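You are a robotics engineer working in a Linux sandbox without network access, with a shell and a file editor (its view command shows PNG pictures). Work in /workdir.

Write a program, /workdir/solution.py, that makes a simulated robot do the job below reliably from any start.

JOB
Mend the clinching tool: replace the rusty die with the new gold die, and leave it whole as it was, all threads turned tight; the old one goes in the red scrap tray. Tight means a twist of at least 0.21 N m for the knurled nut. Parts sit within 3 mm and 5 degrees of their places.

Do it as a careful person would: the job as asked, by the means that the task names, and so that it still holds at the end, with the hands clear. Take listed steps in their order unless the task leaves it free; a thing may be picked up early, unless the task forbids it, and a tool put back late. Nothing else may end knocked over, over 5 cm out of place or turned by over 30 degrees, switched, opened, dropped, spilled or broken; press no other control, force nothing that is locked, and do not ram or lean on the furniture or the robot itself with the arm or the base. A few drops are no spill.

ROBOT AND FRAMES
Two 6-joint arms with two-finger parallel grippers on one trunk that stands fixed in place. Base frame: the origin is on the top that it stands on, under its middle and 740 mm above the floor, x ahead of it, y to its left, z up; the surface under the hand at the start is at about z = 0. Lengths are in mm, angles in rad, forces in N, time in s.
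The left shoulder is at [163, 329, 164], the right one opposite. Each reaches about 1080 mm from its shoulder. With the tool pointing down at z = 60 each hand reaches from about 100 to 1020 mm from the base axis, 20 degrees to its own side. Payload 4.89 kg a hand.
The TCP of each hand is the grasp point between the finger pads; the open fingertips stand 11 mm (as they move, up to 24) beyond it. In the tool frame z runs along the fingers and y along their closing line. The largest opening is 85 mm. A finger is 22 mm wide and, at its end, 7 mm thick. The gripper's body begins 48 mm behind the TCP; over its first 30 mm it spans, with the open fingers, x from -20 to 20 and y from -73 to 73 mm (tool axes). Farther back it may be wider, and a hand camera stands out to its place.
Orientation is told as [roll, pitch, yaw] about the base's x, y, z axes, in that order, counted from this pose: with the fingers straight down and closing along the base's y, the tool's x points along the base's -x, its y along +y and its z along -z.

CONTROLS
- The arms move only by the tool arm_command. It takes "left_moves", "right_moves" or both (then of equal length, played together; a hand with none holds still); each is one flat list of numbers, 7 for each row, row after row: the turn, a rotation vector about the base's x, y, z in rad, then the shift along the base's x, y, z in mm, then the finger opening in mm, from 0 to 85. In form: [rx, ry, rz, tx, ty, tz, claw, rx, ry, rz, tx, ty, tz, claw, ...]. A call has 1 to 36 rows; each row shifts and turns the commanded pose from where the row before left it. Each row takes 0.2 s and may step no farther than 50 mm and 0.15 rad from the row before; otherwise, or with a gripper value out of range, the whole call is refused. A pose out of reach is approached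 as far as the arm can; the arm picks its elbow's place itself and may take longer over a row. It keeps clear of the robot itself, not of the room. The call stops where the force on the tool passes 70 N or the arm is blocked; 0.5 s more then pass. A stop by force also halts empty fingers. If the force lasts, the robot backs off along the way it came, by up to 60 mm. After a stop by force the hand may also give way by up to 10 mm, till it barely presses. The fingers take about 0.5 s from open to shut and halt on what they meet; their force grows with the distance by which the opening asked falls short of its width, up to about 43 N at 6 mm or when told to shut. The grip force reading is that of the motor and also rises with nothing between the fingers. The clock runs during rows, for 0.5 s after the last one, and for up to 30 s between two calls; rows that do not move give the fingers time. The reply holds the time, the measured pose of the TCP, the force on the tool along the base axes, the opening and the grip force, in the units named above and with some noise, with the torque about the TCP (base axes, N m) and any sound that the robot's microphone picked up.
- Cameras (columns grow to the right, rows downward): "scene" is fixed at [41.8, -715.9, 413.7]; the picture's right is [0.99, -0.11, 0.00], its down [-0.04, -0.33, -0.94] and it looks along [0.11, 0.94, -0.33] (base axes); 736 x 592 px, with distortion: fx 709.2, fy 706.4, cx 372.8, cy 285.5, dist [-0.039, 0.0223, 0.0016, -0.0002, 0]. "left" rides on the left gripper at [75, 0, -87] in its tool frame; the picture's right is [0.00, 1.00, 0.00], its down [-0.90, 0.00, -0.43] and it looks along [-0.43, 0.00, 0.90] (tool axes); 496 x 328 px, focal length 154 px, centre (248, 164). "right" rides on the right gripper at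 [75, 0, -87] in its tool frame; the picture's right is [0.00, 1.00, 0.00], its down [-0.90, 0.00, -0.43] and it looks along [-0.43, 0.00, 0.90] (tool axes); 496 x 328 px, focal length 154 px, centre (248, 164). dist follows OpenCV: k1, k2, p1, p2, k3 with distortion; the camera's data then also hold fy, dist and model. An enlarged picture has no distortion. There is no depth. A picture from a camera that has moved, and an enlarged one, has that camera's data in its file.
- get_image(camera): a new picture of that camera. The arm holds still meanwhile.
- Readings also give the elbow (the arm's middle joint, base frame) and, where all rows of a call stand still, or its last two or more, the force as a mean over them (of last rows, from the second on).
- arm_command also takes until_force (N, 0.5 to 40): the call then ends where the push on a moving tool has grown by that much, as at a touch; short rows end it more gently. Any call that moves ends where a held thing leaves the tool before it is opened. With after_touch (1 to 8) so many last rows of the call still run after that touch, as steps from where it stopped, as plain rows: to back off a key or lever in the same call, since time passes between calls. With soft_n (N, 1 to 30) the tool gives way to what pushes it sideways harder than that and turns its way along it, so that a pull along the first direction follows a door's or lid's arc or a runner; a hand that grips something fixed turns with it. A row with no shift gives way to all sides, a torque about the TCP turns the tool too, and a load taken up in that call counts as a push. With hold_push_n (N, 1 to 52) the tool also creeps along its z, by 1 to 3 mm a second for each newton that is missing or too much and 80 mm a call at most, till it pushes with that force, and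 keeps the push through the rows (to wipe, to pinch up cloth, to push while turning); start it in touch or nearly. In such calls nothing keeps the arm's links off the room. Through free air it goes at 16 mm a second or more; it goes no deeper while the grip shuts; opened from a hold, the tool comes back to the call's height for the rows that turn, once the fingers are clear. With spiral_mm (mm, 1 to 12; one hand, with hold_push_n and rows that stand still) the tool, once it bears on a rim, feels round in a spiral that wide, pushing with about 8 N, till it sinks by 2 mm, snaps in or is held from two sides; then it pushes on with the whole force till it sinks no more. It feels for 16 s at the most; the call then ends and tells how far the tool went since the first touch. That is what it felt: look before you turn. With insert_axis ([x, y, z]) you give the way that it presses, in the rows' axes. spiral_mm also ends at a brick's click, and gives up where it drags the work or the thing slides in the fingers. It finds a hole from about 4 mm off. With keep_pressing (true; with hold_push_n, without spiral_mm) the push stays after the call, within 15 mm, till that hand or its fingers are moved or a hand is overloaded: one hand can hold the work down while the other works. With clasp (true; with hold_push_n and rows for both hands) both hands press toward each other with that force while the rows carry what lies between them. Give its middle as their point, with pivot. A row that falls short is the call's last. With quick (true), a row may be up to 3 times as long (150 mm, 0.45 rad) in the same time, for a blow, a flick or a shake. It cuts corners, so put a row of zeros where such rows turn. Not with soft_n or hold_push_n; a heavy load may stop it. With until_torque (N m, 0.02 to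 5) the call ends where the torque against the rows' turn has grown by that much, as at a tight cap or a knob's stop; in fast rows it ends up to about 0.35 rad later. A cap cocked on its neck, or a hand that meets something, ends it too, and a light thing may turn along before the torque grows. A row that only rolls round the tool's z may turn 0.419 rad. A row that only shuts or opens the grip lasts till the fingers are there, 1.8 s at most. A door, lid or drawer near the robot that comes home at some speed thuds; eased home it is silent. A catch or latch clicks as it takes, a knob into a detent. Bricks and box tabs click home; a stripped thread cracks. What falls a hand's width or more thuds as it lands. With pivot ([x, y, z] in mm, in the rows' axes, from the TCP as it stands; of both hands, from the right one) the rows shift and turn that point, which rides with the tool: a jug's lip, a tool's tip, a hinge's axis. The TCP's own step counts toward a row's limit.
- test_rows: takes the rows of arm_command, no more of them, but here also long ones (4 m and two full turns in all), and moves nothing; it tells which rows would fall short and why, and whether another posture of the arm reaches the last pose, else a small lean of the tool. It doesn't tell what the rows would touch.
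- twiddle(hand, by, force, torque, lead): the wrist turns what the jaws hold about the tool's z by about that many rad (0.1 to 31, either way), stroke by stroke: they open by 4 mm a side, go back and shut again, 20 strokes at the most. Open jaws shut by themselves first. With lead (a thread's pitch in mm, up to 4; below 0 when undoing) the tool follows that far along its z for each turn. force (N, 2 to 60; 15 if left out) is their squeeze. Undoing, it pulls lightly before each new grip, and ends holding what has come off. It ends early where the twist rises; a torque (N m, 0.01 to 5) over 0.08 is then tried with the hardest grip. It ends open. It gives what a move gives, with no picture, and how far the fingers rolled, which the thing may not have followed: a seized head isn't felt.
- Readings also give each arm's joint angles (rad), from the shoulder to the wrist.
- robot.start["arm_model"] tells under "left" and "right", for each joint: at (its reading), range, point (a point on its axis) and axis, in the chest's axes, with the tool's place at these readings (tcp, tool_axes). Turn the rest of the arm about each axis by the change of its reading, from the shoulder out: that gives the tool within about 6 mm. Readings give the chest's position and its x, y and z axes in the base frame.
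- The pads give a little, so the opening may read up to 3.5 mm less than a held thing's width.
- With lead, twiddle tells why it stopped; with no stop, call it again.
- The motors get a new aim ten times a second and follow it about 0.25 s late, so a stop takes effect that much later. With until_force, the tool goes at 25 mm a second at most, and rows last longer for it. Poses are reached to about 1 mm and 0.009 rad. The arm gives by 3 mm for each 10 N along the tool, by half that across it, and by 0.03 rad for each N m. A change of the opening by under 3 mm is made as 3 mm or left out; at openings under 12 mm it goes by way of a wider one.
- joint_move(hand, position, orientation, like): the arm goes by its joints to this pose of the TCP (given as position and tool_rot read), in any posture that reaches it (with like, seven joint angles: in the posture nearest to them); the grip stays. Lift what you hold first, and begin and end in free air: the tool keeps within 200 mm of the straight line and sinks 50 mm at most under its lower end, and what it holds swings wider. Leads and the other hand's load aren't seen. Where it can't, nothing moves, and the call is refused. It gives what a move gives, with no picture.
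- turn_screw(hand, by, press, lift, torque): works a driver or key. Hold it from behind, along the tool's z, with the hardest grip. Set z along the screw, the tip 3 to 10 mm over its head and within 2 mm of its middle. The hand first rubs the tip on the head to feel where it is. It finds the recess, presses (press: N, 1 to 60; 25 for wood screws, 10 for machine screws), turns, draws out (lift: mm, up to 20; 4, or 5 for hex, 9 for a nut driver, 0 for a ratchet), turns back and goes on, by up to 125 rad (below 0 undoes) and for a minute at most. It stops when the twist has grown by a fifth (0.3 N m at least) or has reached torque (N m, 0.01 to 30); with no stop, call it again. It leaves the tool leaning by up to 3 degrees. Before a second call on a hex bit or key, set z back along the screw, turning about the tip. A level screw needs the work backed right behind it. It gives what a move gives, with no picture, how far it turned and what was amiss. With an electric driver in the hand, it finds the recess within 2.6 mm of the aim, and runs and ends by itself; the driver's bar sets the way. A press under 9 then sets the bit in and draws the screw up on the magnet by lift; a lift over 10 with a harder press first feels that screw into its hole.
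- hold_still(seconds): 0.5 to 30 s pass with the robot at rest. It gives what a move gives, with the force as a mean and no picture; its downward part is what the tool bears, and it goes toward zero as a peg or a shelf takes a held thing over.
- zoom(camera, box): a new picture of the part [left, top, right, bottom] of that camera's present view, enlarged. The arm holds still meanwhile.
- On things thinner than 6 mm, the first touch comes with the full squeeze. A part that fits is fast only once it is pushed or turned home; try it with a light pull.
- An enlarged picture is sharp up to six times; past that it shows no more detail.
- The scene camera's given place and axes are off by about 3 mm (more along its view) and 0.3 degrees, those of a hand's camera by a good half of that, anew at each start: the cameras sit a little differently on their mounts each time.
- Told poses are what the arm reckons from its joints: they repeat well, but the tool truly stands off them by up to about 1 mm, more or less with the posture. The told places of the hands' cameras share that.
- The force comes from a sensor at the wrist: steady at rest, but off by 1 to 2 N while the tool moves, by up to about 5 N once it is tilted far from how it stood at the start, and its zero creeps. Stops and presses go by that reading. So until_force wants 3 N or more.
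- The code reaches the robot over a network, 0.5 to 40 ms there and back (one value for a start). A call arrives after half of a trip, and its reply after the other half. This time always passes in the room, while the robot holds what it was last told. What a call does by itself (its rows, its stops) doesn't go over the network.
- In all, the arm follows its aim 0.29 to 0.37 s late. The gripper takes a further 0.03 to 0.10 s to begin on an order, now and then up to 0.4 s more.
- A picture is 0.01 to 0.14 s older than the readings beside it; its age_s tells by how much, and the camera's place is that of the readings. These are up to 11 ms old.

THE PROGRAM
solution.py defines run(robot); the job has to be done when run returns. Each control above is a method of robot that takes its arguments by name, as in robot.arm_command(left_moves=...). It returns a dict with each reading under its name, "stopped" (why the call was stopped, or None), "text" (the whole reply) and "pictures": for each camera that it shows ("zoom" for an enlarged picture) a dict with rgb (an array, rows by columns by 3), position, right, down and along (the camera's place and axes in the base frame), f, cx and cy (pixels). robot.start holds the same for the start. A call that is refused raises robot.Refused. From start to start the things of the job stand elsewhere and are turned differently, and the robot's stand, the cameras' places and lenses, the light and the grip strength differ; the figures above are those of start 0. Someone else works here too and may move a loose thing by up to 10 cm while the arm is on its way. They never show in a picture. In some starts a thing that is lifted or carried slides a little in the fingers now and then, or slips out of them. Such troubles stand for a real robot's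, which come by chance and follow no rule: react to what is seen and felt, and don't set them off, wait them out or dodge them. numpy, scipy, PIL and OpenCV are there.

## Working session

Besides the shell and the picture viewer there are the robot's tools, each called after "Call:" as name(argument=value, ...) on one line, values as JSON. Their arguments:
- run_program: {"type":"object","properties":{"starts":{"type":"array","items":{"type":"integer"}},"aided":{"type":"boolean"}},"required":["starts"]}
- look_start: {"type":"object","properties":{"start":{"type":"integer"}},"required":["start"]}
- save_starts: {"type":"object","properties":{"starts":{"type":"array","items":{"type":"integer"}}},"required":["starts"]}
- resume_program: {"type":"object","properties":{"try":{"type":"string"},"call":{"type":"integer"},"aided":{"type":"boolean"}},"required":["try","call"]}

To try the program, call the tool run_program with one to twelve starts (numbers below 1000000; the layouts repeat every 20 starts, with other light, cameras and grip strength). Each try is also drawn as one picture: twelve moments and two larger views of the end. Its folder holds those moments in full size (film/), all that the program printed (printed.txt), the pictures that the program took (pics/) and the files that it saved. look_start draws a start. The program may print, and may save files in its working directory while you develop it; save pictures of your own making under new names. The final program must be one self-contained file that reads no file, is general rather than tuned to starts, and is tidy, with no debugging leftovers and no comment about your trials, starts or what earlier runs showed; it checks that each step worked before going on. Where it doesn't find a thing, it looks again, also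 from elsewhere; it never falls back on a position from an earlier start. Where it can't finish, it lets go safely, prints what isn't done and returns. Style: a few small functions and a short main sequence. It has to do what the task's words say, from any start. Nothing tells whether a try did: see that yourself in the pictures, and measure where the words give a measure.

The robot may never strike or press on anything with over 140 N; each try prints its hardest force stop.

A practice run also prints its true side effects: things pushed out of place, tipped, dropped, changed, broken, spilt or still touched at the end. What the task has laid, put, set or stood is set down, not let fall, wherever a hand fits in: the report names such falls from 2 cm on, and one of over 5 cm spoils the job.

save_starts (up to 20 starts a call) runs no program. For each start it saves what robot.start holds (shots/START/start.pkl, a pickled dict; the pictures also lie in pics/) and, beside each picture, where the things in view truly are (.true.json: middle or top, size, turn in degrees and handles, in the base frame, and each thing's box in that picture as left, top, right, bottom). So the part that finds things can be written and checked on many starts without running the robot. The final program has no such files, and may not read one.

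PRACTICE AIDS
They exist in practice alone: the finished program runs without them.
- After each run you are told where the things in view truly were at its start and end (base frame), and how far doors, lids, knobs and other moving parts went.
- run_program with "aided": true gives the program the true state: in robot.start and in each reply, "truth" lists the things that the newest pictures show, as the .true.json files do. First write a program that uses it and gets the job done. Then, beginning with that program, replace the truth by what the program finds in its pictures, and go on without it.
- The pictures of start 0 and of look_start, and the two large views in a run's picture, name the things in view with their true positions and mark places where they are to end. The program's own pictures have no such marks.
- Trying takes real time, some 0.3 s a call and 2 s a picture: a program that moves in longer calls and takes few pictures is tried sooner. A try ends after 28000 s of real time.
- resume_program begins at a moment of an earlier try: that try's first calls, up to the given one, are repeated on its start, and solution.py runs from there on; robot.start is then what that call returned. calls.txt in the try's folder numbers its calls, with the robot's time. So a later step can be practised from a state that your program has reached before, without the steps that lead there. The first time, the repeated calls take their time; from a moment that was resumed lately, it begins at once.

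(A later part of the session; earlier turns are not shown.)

View /workdir/pics/scenes0.png

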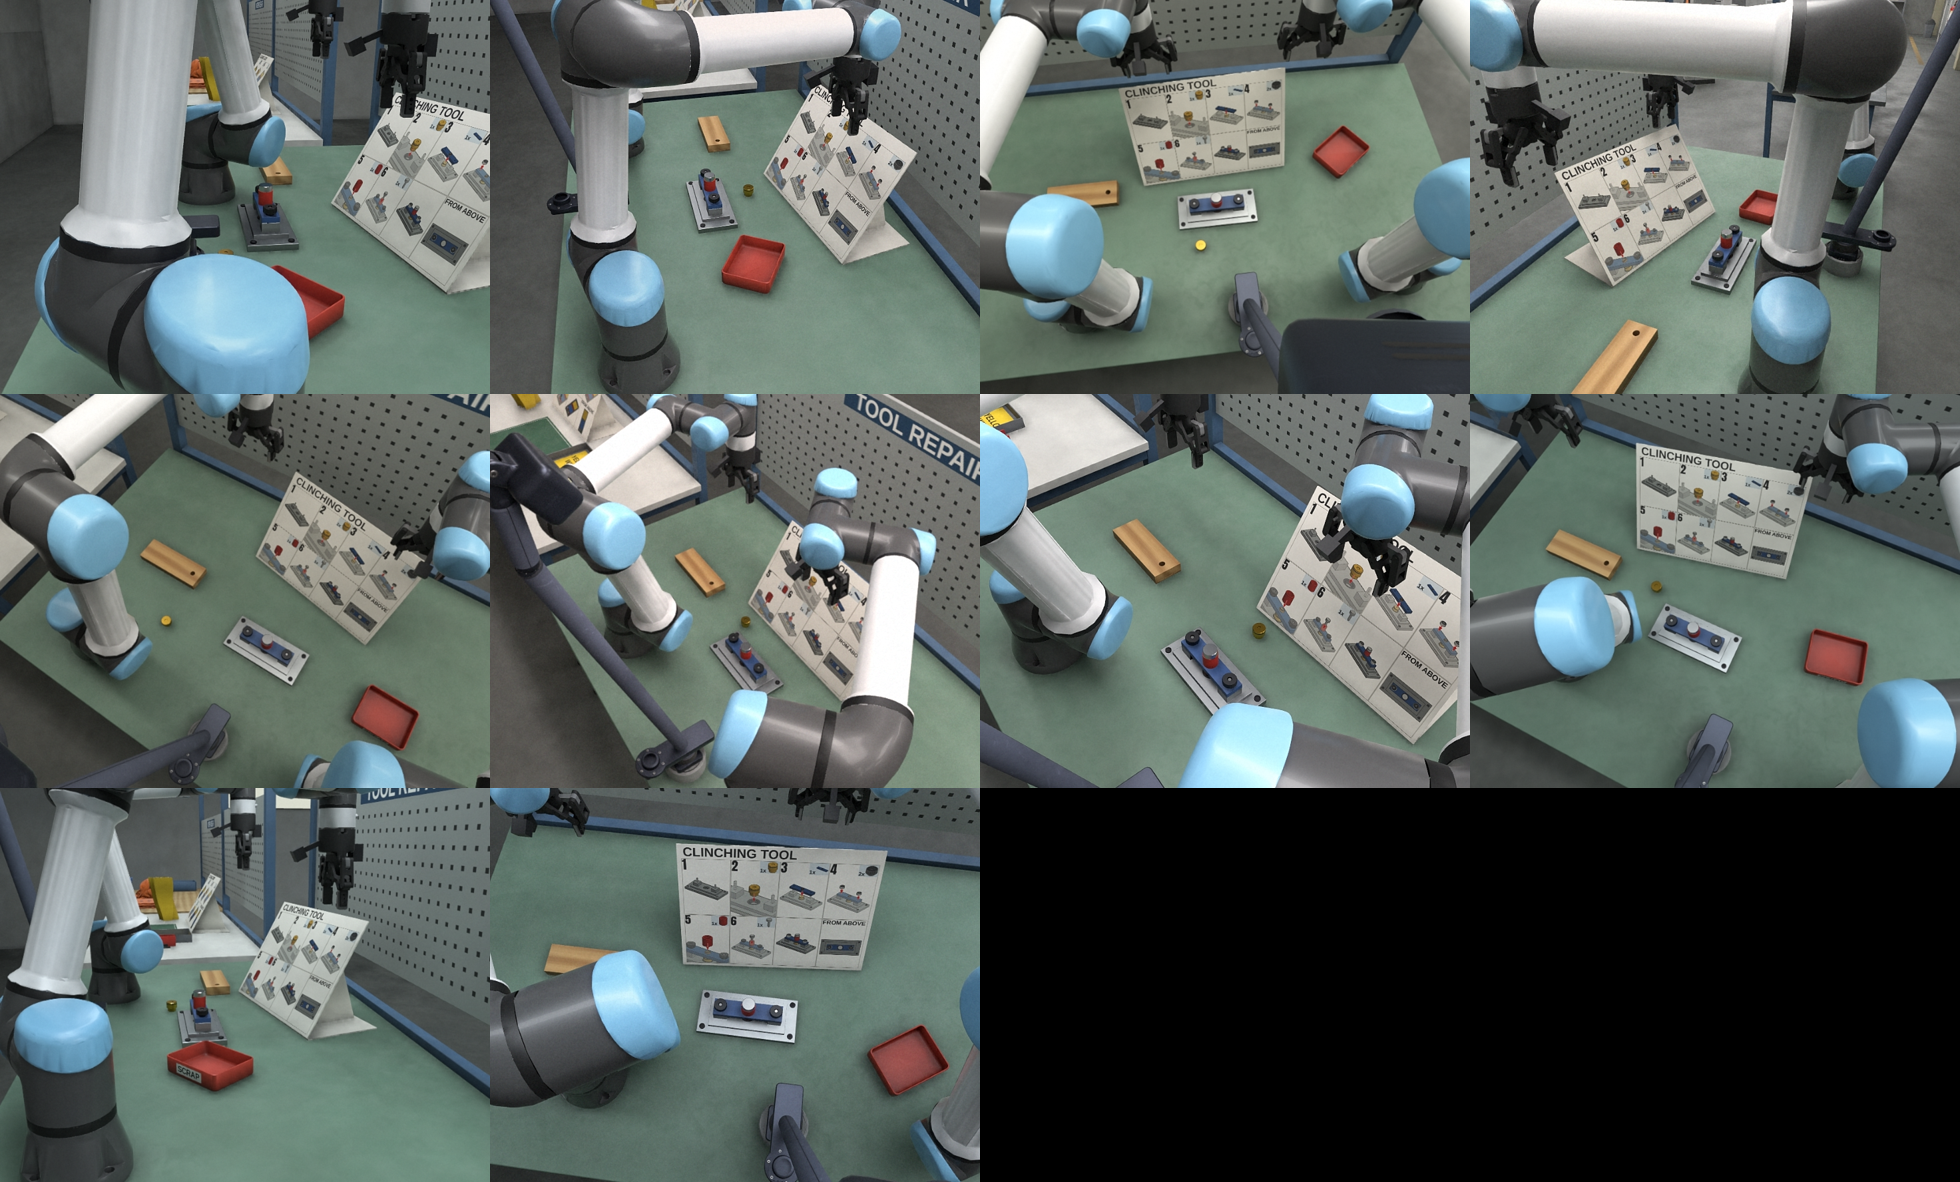

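View /workdir/pics/scenes1.png

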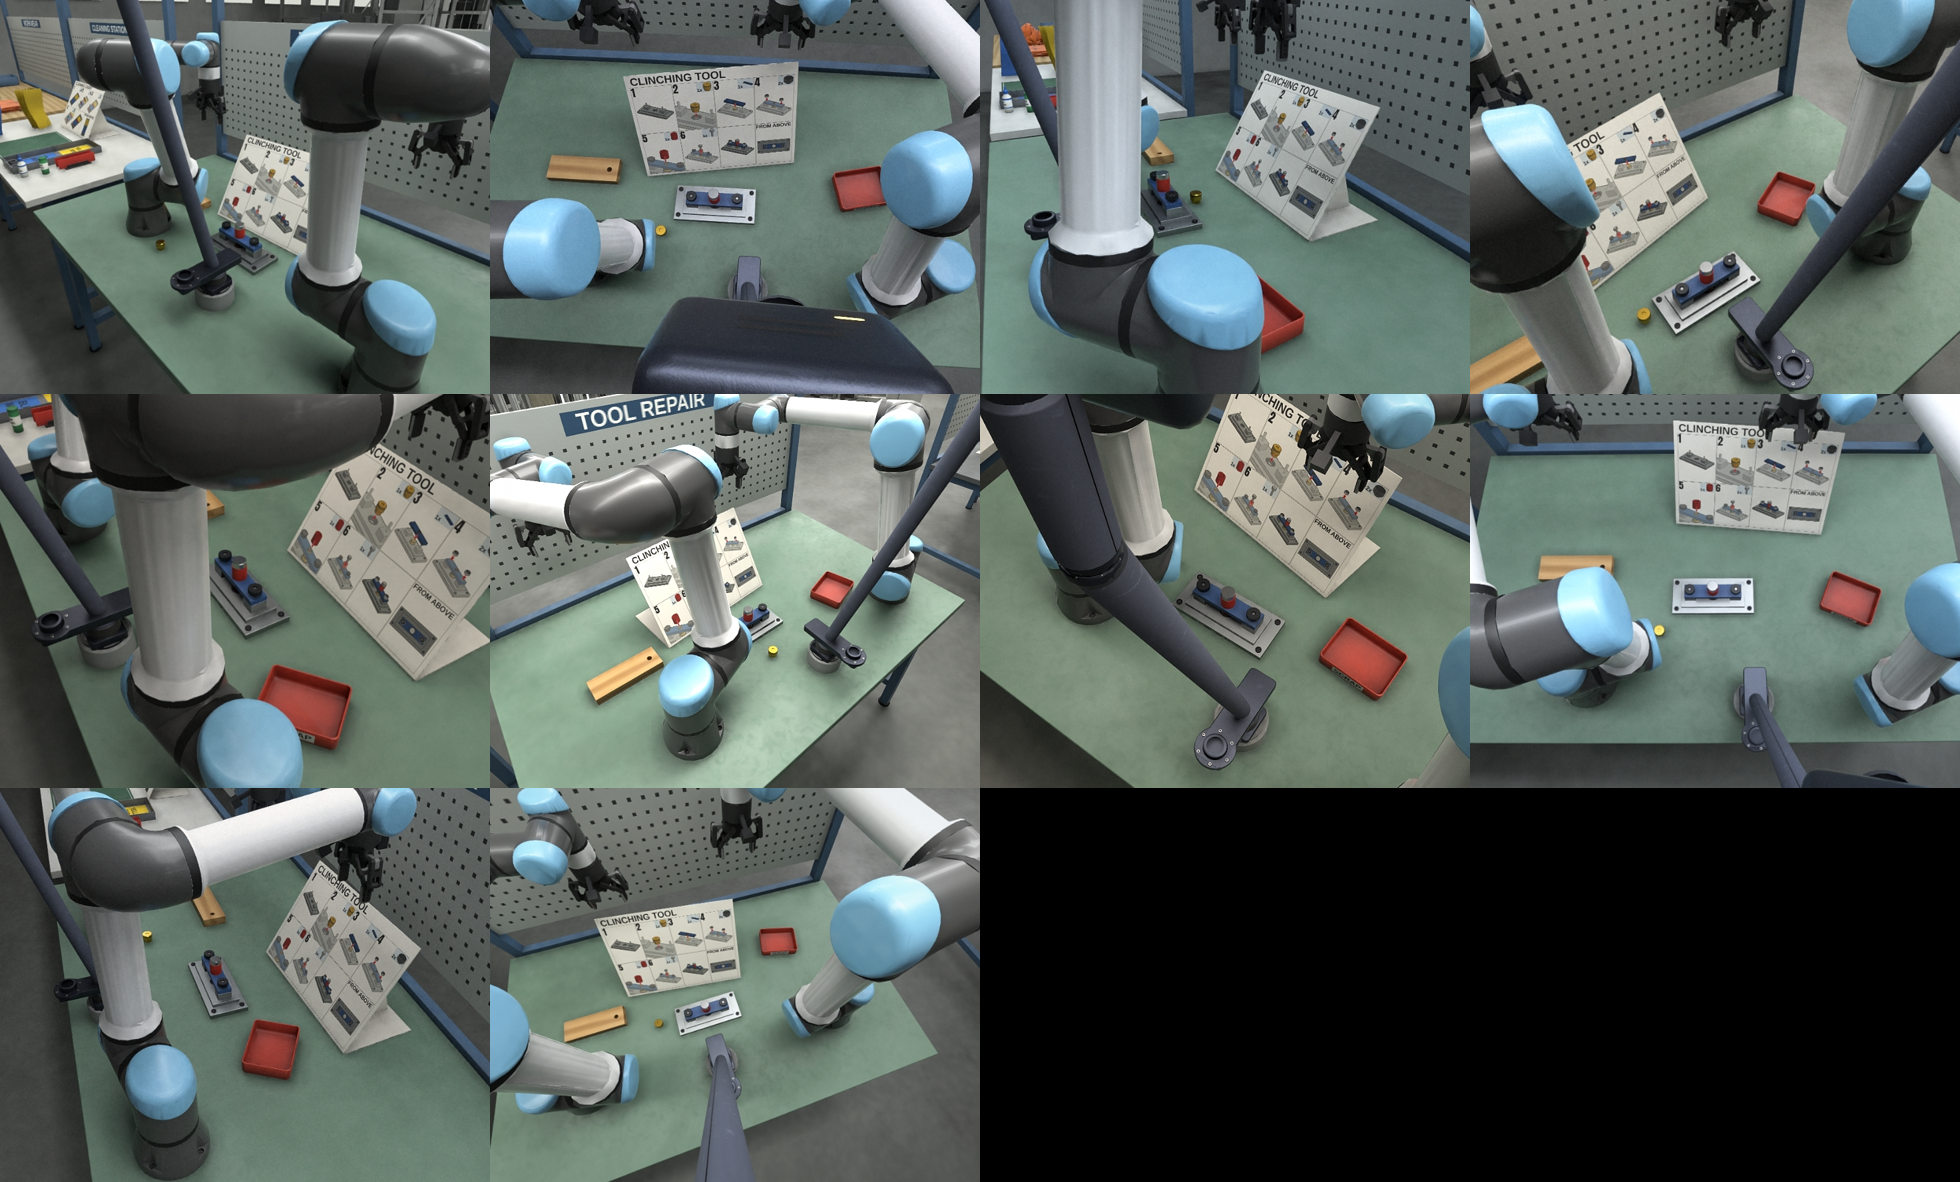

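```bash
cd /workdir; cat > solution.py <<'E'
import numpy as np, pickle
from PIL import Image
def run(robot):
    for i,b in enumerate([[275,75,440,185],[435,75,600,185],[275,170,440,280],[435,170,600,280],[300,285,470,395]]):
        r=robot.zoom(camera='scene',box=b)
        p=r['pictures']['zoom']
        print({k:(v.shape if k=='rgb' else v) for k,v in p.items()})
        print(r['text'])
E
```

```text
(no output)
```

Call:
run_program(starts=[9])

```text
start 9: the program ran to its end; ended at 0 s after 5 calls; force stops 0; side effects: none; picture: runs/003_start9/film.png
truly, at the start (base frame, mm): guide bridge middle [230.0, 100.0, 53.0], turned -90.0 degrees; red spring sleeve middle [230.0, 100.0, 71.0], turned -90.0 degrees; punch middle [230.0, 100.0, 70.0], turned -90.0 degrees; knurled nut middle [230.0, 160.0, 65.0], turned -90.0 degrees; knurled nut middle [230.0, 40.0, 65.0], turned -90.0 degrees; red scrap tray top [171.0, -257.0, 4.0], turned -58.0 degrees; leaflet middle [454.0, 65.0, 133.0], turned -85.0 degrees; parts block middle [310.0, 480.0, 13.0], turned -90.0 degrees
truly, at the end (base frame, mm): guide bridge middle [230.0, 100.0, 53.0], turned -90.0 degrees; red spring sleeve middle [230.0, 100.0, 71.0], turned -90.0 degrees; punch middle [230.0, 100.0, 70.0], turned -90.0 degrees; knurled nut middle [230.0, 160.0, 65.0], turned -90.0 degrees; knurled nut middle [230.0, 40.0, 65.0], turned -90.0 degrees; rusty die middle [230.0, 100.0, 27.0], turned -90.0 degrees; red scrap tray top [171.0, -257.0, 4.0], turned -58.0 degrees; leaflet middle [454.0, 65.0, 133.0], turned -85.0 degrees; parts block middle [310.0, 480.0, 13.0], turned -90.0 degrees
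{'position': array([ -95.9,   85.8, 1071. ]), 'right': array([ 0.1165, -0.9932,  0.    ]), 'down': array([-0.9244, -0.1084, -0.3656]), 'along': array([ 0.3631,  0.0426, -0.9308]), 'f': 3265.0, 'cx': 436.1, 'cy': 990.1, 'age_s': 0.104, 'rgb': (589, 736, 3)}
4.44 times; it has an f, cx and cy of its own
{'position': array([ -95.9,   85.8, 1071. ]), 'right': array([ 0.1165, -0.9932,  0.    ]), 'down': array([-0.9244, -0.1084, -0.3656]), 'along': array([ 0.3631,  0.0426, -0.9308]), 'f': 3248.2, 'cx': -275.1, 'cy': 988.2, 'age_s': 0.097, 'rgb': (589, 736, 3)}
4.42 times; it has an f, cx and cy of its own
{'position': array([ -95.9,   85.8, 1071. ]), 'right': array([ 0.1165, -0.9932,  0.    ]), 'down': array([-0.9244, -0.1084, -0.3656]), 'along': array([ 0.3631,  0.0426, -0.9308]), 'f': 3273.4, 'cx': 436.1, 'cy': 565.3, 'age_s': 0.081, 'rgb': (589, 736, 3)}
4.45 times; it has an f, cx and cy of its own
{'position': array([ -95.9,   85.8, 1071. ]), 'right': array([ 0.1165, -0.9932,  0.    ]), 'down': array([-0.9244, -0.1084, -0.3656]), 'along': array([ 0.3631,  0.0426, -0.9308]), 'f': 3258.2, 'cx': -275.9, 'cy': 565.1, 'age_s': 0.065, 'rgb': (589, 736, 3)}
4.43 times; it has an f, cx and cy of its own
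{'position': array([ -95.9,   85.8, 1071. ]), 'right': array([ 0.1165, -0.9932,  0.    ]), 'down': array([-0.9244, -0.1084, -0.3656]), 'along': array([ 0.3631,  0.0426, -0.9308]), 'f': 3181.7, 'cx': 314.9, 'cy': 57.5, 'age_s': 0.125, 'rgb': (589, 736, 3)}
4.33 times; it has an f, cx and cy of its own
```

```bash
cd /workdir; ls runs/003_start9 runs/003_start9/pics; python3 -c "
from PIL import Image
import glob
fs=sorted(glob.glob('runs/003_start9/pics/*zoom*.png'))
W=Image.new('RGB',(1472,1178))
for i,f in enumerate(fs[:4]): W.paste(Image.open(f),((i%2)*736,(i//2)*589))
W.save('pics/leaf.png'); Image.open(fs[4]).save('pics/tool.png')
"
```

```text
runs/003_start9:
calls.txt
film
film.png
pics
printed.txt
solution.py

runs/003_start9/pics:
000_left.json
000_left.png
000_right.json
000_right.png
000_scene.json
000_scene.png
001_zoom.json
001_zoom.png
002_zoom.json
002_zoom.png
003_zoom.json
003_zoom.png
004_zoom.json
004_zoom.png
005_zoom.json
005_zoom.png
```

View /workdir/pics/leaf.png

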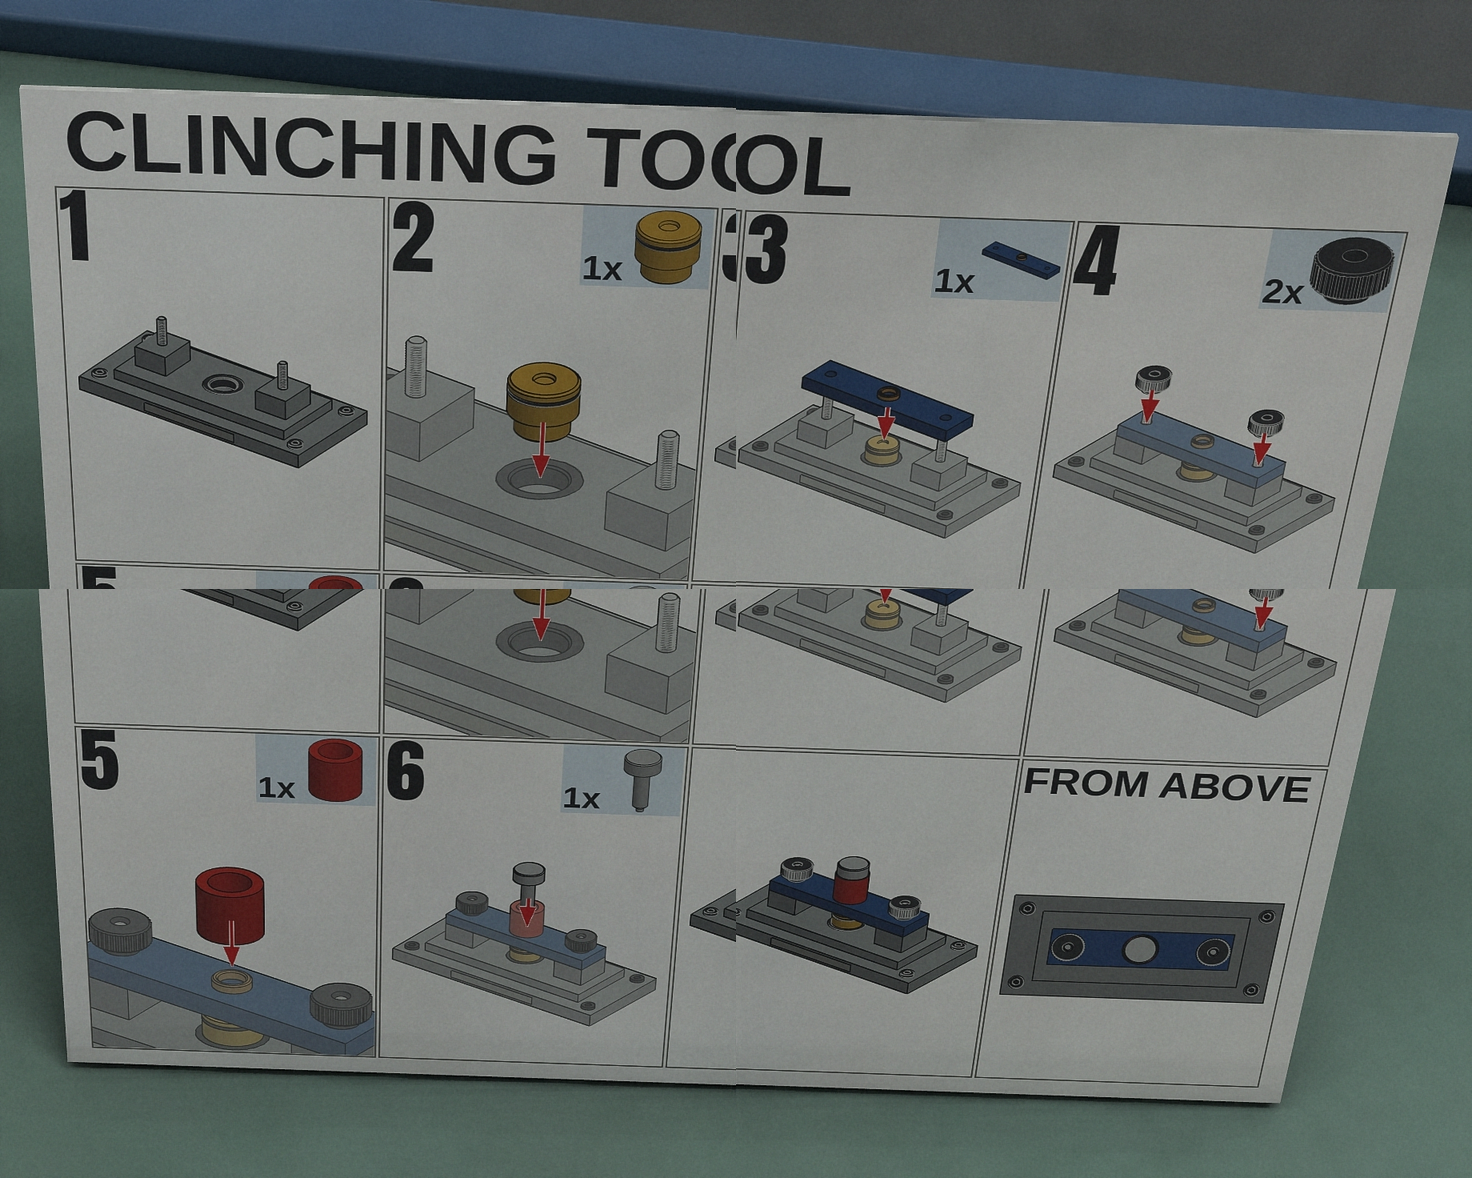

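View /workdir/pics/tool.png

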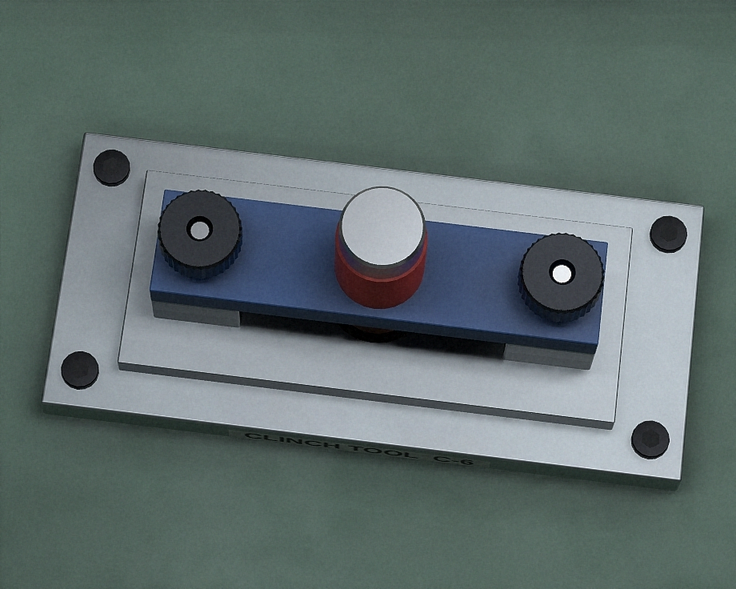

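```bash
cd /workdir; mkdir -p dev; cat > dev/lib0.py <<'E'
import numpy as np, pickle, cv2, time
from scipy.spatial.transform import Rotation as Rot
R0=np.diag([-1.,1.,-1.])
class Arm:
    def __init__(s,robot,side):
        s.robot=robot; s.side=side; s.take(robot.start); s.claw=85. if s.width>80 else s.width
    def take(s,r):
        s.r=r; k=s.side
        s.p=np.array(r[k+'_position'],float); s.rpy=np.array(r[k+'_tool_rot'],float)
        s.R=Rot.from_euler('xyz',s.rpy); s.width=r[k+'_width']; s.F=np.array(r[k+'_wrist_force']); s.T=np.array(r[k+'_torque']); s.grip=r[k+'_gripper_force']
        return r
    def rows(s,p=None,rpy=None,claw=None,step=45,rstep=0.14,n=1):
        p=s.p if p is None else np.array(p,float)
        R=s.R if rpy is None else Rot.from_euler('xyz',rpy)
        if claw is not None: s.claw=claw
        d=p-s.p; w=(R*s.R.inv()).as_rotvec()
        n=max(n,int(np.ceil(np.linalg.norm(d)/step)),int(np.ceil(np.linalg.norm(w)/rstep)))
        return [list(w/n)+list(d/n)+[s.claw]]*n
    def cmd(s,rows,**kw):
        for i in range(0,len(rows),36):
            r=s.take(s.robot.arm_command(**{s.side+'_moves':[float(x) for row in rows[i:i+36] for x in row]},**kw))
            if r['stopped']: print('STOP',r['stopped']); break
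        return r
    def go(s,p=None,rpy=None,claw=None,step=45,n=1,**kw):
        return s.cmd(s.rows(p,rpy,claw,step,n=n),**kw)
    def by(s,d,claw=None,n=1,**kw):
        if claw is not None: s.claw=claw
        return s.cmd([[0,0,0]+list(np.array(d,float)/n)+[s.claw]]*n,**kw)
    def st(s,tag=''):
        print(tag,'t',s.r['t'],'p',s.p,'rpy',s.rpy,'w',s.width,'g',s.grip,'F',s.F,'T',s.T, 'stop',s.r['stopped'])
    def pic(s):
        return s.robot.get_image(camera=s.side)['pictures'][s.side]
    def zoom(s,box):
        return s.robot.zoom(camera=s.side,box=[float(b) for b in box])['pictures']['zoom']
    def cam(s):
        M=s.R.as_matrix()@R0
        return dict(position=s.p+M@[75,0,-87],right=M@[0,1,0],down=M@[-.902,0,-.432],along=M@[-.432,0,.902],f=153.5,cx=248,cy=164)
    def zoom_at(s,P,rad):
        c=s.cam(); d=np.array(P,float)-c['position']; z=d@c['along']
        u=c['cx']+c['f']*(d@c['right'])/z; v=c['cy']+c['f']*(d@c['down'])/z; h=max(27.5,c['f']*rad/z); w=h*1.5
        u=np.clip(u,w,496-w); v=np.clip(v,h,328-h)
        return s.zoom([u-w,v-h,u+w,v+h])
def things(r,name):
    return [t for t in r['truth'] if t['name']==name and 'centre' in t]
def extra(r):
    return [l for l in r['text'].split('\n') if not l.startswith(('left_','right_','chest','t:'))]
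E
cat > dev/e1.py <<'E'
def run(robot):
    print(robot.start['truth'] if not isinstance(robot.start['truth'],list) else len(robot.start['truth']))
    L=Arm(robot,'left')
    C=np.array([280,50,0.])
    r=L.go([400,300,350],[0,0,0]); print(r['text'], r['pictures'].keys())
    L.go(C+[30,0,300]); L.st()
    L.pic()
    L.go(C+[30,0,160]); L.st()
    L.pic(); L.zoom_at(C+[0,0,50],80)
    L.go(C+[0,0,130]); L.st()
    L.pic(); L.zoom_at(C+[0,0,70],30);L.zoom_at(C+[0,60,60],30)
    L.go(C+[-50,0,130],[0,0,0]); L.st()
    L.go(C+[-70,0,60],[0,-0.7,0]); L.st()
    L.pic(); L.zoom_at(C+[0,0,50],50);L.zoom_at(C+[0,60,50],30)
    L.go(C+[-70,0,200],[0,0,0]); L.st()
    G=np.array([391,78,0.])
    L.go(G+[-20,0,200]); L.go(G+[-20,0,100]); L.pic(); L.zoom_at(G+[0,0,13],25)
    L.go(G+[-20,0,200])
    B=np.array([360,430,0.])
    L.go(B+[30,0,200]); L.st(); L.pic()
    L.go(B+[0,-72,90]); L.st(); L.pic(); L.zoom_at(B+[0,-72,26],25)
    for c in (60,40,28,15,0):
        L.by([0,0,0],claw=c); L.st(); L.pic()
    print(L.r['truth'])
E
cat dev/lib0.py dev/e1.py > solution.py
```

```text
(no output)
```

Call:
run_program(starts=[1], aided=true)

```text
start 1: the program ran to its end; ended at 24 s after 36 calls; force stops 0; side effects: none; picture: runs/004_start1/film.png
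truly, at the start (base frame, mm): gold die middle [391.0, 78.0, 13.0], turned -149.0 degrees; guide bridge middle [280.0, 50.0, 53.0], turned -90.0 degrees; red spring sleeve middle [280.0, 50.0, 71.0], turned -90.0 degrees; punch middle [280.0, 50.0, 70.0], turned -90.0 degrees; knurled nut middle [280.0, 110.0, 65.0], turned -90.0 degrees; knurled nut middle [280.0, -10.0, 65.0], turned -90.0 degrees; red scrap tray top [332.0, -213.0, 4.0], turned -122.0 degrees; leaflet middle [589.0, -23.0, 133.0], turned -80.0 degrees; red scrap tray middle [332.0, -213.0, 18.0], turned -122.0 degrees; parts block middle [360.0, 430.0, 13.0], turned -90.0 degrees
truly, at the end (base frame, mm): gold die middle [391.0, 78.0, 13.0], turned -149.0 degrees; guide bridge middle [280.0, 50.0, 53.0], turned -90.0 degrees; red spring sleeve middle [280.0, 50.0, 71.0], turned -90.0 degrees; punch middle [280.0, 50.0, 70.0], turned -90.0 degrees; knurled nut middle [280.0, 110.0, 65.0], turned -90.0 degrees; knurled nut middle [280.0, -10.0, 65.0], turned -90.0 degrees; red scrap tray top [332.0, -213.0, 4.0], turned -122.0 degrees; parts block middle [360.0, 430.0, 13.0], turned -90.0 degrees; leaflet middle [589.0, -23.0, 133.0], turned -80.0 degrees; red scrap tray middle [332.0, -213.0, 18.0], turned -122.0 degrees
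0.003  0.   ] w 85.1 g 0.2 F [0.  0.3 0.5] T [-0.01  0.01  0.01] stop None
 t 9.2 p [209.6  49.4  59.7] rpy [-0.004 -0.697  0.007] w 85.1 g 0.1 F [-0.7  0.6  2.2] T [-0.06  0.08  0.  ] stop None
 t 11.1 p [210.4  50.3 201.1] rpy [-0.005  0.    -0.006] w 85.1 g 0.1 F [-0.4  0.1 -0.3] T [-0.03 -0.05  0.02] stop None
 t 17.4 p [390.  430.  200.6] rpy [-0.007  0.002 -0.004] w 85.1 g 0.1 F [-0.7  0.3  0.6] T [-0.04 -0.1   0.02] stop None
 t 18.9 p [359.6 357.4  90.4] rpy [ 0.     0.003 -0.005] w 85.1 g 0.2 F [-0.3  0.9  0.8] T [-0.14 -0.02  0.03] stop None
 t 20.0 p [359.5 357.5  90.2] rpy [-0.002  0.003 -0.005] w 60.4 g 0.0 F [0.1 0.5 0.5] T [-0.07  0.02  0.04] stop None
 t 21.1 p [359.5 357.5  90.1] rpy [-0.002  0.003 -0.005] w 40.5 g 0.1 F [-0.3  0.7  0.4] T [-0.11 -0.03  0.04] stop None
 t 22.1 p [359.5 357.5  90.1] rpy [-0.002  0.003 -0.005] w 28.3 g 0.1 F [-0.1  0.8  0.5] T [-0.11 -0.01  0.03] stop None
 t 23.2 p [359.5 357.5  90. ] rpy [-0.002  0.003 -0.005] w 15.2 g 0.1 F [-0.3  0.6  0.5] T [-0.09 -0.03  0.04] stop None
 t 24.3 p [359.5 357.5  90. ] rpy [-0.002  0.003 -0.005] w 0.0 g 32.4 F [-0.3  0.4  0.7] T [-0.06 -0.03  0.04] stop None
[{'name': 'gold die', 'centre': [391.0, 78.0, 13.0], 'size': [28.0, 28.0, 26.0], 'yaw': -149.0, 'tilt': 0, 'foot_top_z': [0.0, 26.0]}, {'name': 'guide bridge', 'centre': [280.0, 50.0, 53.0], 'size': [150.0, 36.0, 17.0], 'yaw': -90.0, 'tilt': 0, 'foot_top_z': [44.0, 61.0]}, {'name': 'red spring sleeve', 'centre': [280.0, 50.0, 71.0], 'size': [30.0, 29.0, 30.0], 'yaw': -90.0, 'tilt': 0, 'foot_top_z': [56.0, 86.0]}, {'name': 'punch', 'centre': [280.0, 50.0, 70.0], 'size': [28.0, 28.0, 56.0], 'yaw': -90.0, 'tilt': 0, 'foot_top_z': [43.0, 98.0]}, {'name': 'knurled nut', 'centre': [280.0, 110.0, 65.0], 'size': [28.0, 28.0, 17.0], 'yaw': -90.0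, 'tilt': 0, 'foot_top_z': [56.0, 73.0]}, {'name': 'knurled nut', 'centre': [280.0, -10.0, 65.0], 'size': [28.0, 28.0, 17.0], 'yaw': -90.0, 'tilt': 0, 'foot_top_z': [56.0, 73.0]}, {'name': 'red scrap tray', 'top': [332.0, -213.0, 4.0], 'size': [134.0, 104.0], 'yaw': -122.0}, {'name': 'parts block', 'centre': [360.0, 430.0, 13.0], 'size': [200.0, 70.0, 26.0], 'yaw': -90.0, 'tilt': 0, 'foot_top_z': [0.0, 26.0]}, {'name': 'leaflet', 'centre': [589.0, -23.0, 133.0], 'size': [420.0, 193.0, 265.0], 'yaw': -80.0, 'tilt': 0, 'foot_top_z': [0.0, 265.0]}, {'name': 'red scrap tray', 'centre': [332.0, -213.0, 18.0], 'size': [140.0, 110.0, 35.0], 'yaw': -122.0, 'tilt': 0, 'foot_top_z': [0.0, 35.0]}]
```

```bash
cd /workdir; cat > dev/mont.py <<'E'
import sys,glob
from PIL import Image, ImageDraw
def mont(fs,out,cols=3,w=620):
    ims=[Image.open(f).convert('RGB') for f in fs]
    ims=[im.resize((w,int(im.height*w/im.width))) for im in ims]
    h=max(i.height for i in ims); rows=(len(ims)+cols-1)//cols
    W=Image.new('RGB',(cols*w,rows*h))
    for i,(im,f) in enumerate(zip(ims,fs)):
        ImageDraw.Draw(im).text((3,3),f.split('/')[-1],fill=(255,255,0)); W.paste(im,((i%cols)*w,(i//cols)*h))
    W.save(out)
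if __name__=='__main__':
    run=sys.argv[1]; cols=int(sys.argv[2]); w=int(sys.argv[3])
    d=sorted(glob.glob(f'/workdir/runs/{int(run):03d}_*'))[0]
    fs=[]
    for a in sys.argv[4:]: fs+=sorted(glob.glob(f'{d}/pics/{a}*.png'))
    mont(fs,'/workdir/pics/m.png',cols,w)
E
head -40 runs/004_start1/printed.txt | cut -c1-200; ls runs/004_start1/pics/*.png | xargs -n1 basename | tr '\n' ' '; head -5 runs/004_start1/calls.txt; python3 dev/mont.py 4 3 620 '*zoom'
```

```text
10
t: 1.9
left_position: [399.2, 299.9, 350.0]
left_tool_rot: [0.0, -0.004, 0.0]
left_wrist_force: [-0.8, 0.2, 0.1]
left_torque: [-0.01, -0.1, 0.0]
left_width: 85.1
left_gripper_force: 0.0
left_joint angles: [-0.04, -0.379, 0.0, 1.866, 1.491, 1.571, -0.04]
left_elbow: [-97.1, 406.8, 559.0]
right_position: [544.4, -137.5, 315.4]
right_tool_rot: [0.002, -0.002, -0.004]
right_wrist_force: [-0.1, 0.0, 0.0]
right_torque: [0.0, -0.02, 0.0]
right_width: 85.1
right_gripper_force: 0.2
right_joint angles: [0.286, 0.126, 0.0, 1.518, 1.646, 1.571, 0.29]
right_elbow: [109.0, -398.1, 586.0]
left joints allow a turn about the tool's z of: [2.967, -2.967]
chest position: [0.0, -0.1, 164.1]
chest axes: [[1.0, 0.0001, 0.0], [-0.0001, 1.0, 0.0], [0.0, 0.0, 1.0]] dict_keys([])
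 t 3.9 p [310.5  49.9 300.1] rpy [ 0.005 -0.002  0.   ] w 85.1 g 0.1 F [-0.4  0.6 -0.2] T [-0.08 -0.01  0.02] stop None
 t 5.4 p [310.   49.6 160.2] rpy [0. 0. 0.] w 85.1 g 0.1 F [-0.4  0.5  0.5] T [-0.08 -0.06  0.03] stop None
 t 6.3 p [280.1  49.8 130.1] rpy [ 0.    -0.002  0.   ] w 85.1 g 0.1 F [0.5 0.  0.9] T [0.03 0.08 0.04] stop None
 t 7.5 p [229.9  50.8 129.9] rpy [ 0.    -0.003  0.   ] w 85.1 g 0.2 F [0.  0.3 0.5] T [-0.01  0.01  0.01] stop None
 t 9.2 p [209.6  49.4  59.7] rpy [-0.004 -0.697  0.007] w 85.1 g 0.1 F [-0.7  0.6  2.2] T [-0.06  0.08  0.  ] stop None
 t 11.1 p [210.4  50.3 201.1] rpy [-0.005  0.    -0.006] w 85.1 g 0.1 F [-0.4  0.1 -0.3] T [-0.03 -0.05  0.02] stop None
 t 17.4 p [390.  430.  200.6] rpy [-0.007  0.002 -0.004] w 85.1 g 0.1 F [-0.7  0.3  0.6] T [-0.04 -0.1   0.02] stop None
 t 18.9 p [359.6 357.4  90.4] rpy [ 0.     0.003 -0.005] w 85.1 g 0.2 F [-0.3  0.9  0.8] T [-0.14 -0.02  0.03] stop None
 t 20.0 p [359.5 357.5  90.2] rpy [-0.002  0.003 -0.005] w 60.4 g 0.0 F [0.1 0.5 0.5] T [-0.07  0.02  0.04] stop None
 t 21.1 p [359.5 357.5  90.1] rpy [-0.002  0.003 -0.005] w 40.5 g 0.1 F [-0.3  0.7  0.4] T [-0.11 -0.03  0.04] stop None
 t 22.1 p [359.5 357.5  90.1] rpy [-0.002  0.003 -0.005] w 28.3 g 0.1 F [-0.1  0.8  0.5] T [-0.11 -0.01  0.03] stop None
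 t 23.2 p [359.5 357.5  90. ] rpy [-0.002  0.003 -0.005] w 15.2 g 0.1 F [-0.3  0.6  0.5] T [-0.09 -0.03  0.04] stop None
 t 24.3 p [359.5 357.5  90. ] rpy [-0.002  0.003 -0.005] w 0.0 g 32.4 F [-0.3  0.4  0.7] T [-0.06 -0.03  0.04] stop None
[{'name': 'gold die', 'centre': [391.0, 78.0, 13.0], 'size': [28.0, 28.0, 26.0], 'yaw': -149.0, 'tilt': 0, 'foot_top_z': [0.0, 26.0]}, {'name': 'guide bridge', 'centre': [280.0, 50.0, 53.0], 'size': [
000_left.png 000_right.png 000_scene.png 003_left.png 006_left.png 007_zoom.png 009_left.png 010_zoom.png 011_zoom.png 014_left.png 015_zoom.png 016_zoom.png 021_left.png 022_zoom.png 026_left.png 028_left.png 029_zoom.png 031_left.png 033_left.png 035_left.png 038_left.png 040_left.png 1 1.9 s arm_command
2 3.9 s arm_command
3 4.0 s get_image
4 5.4 s arm_command
5 5.4 s get_image
```

View /workdir/pics/m.png

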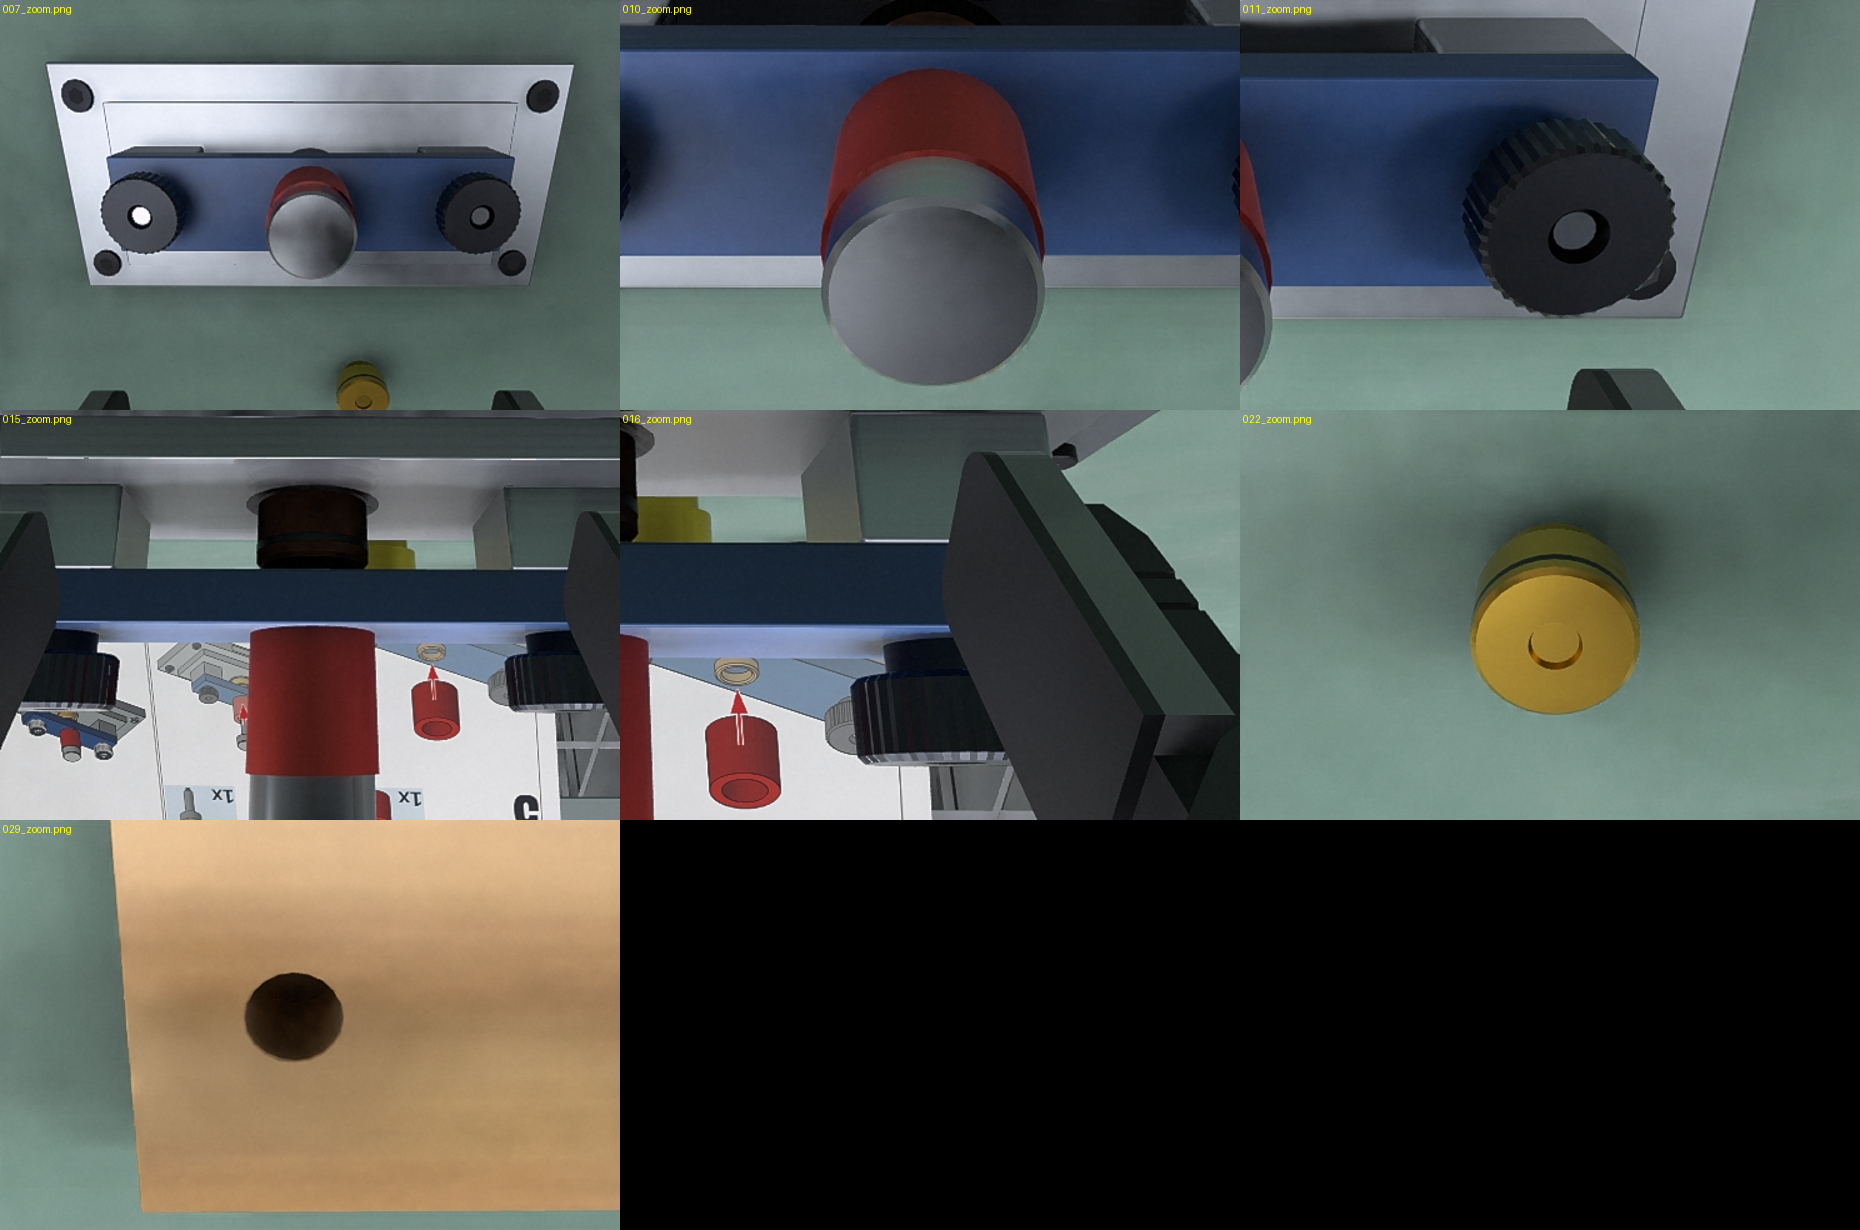

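```bash
cd /workdir; python3 dev/mont.py 4 3 496 003_left 006_left 009_left 026_left 028_left 031_left 035_left 038_left 040_left; cat runs/004_start1/pics/011_zoom.json; echo; cat runs/004_start1/pics/009_left.json; python3 -c "
from PIL import Image; print(Image.open('runs/004_start1/pics/011_zoom.png').size)"
```

```text
{"position": [205.2, 50.9, 216.6], "right": [0.0001, 1.0, 0.0005], "down": [0.9022, -0.0003, 0.4313], "along": [0.4313, 0.0003, -0.9022], "f": 915.4, "cx": -69.0, "cy": 166.4, "age_s": 0.101}
{"position": [205.2, 50.9, 216.5], "right": [0.0002, 1.0, 0.0006], "down": [0.902, -0.0004, 0.4317], "along": [0.4317, 0.0005, -0.902], "f": 153.5, "cx": 248.0, "cy": 164.0, "age_s": 0.098}(496, 328)
```

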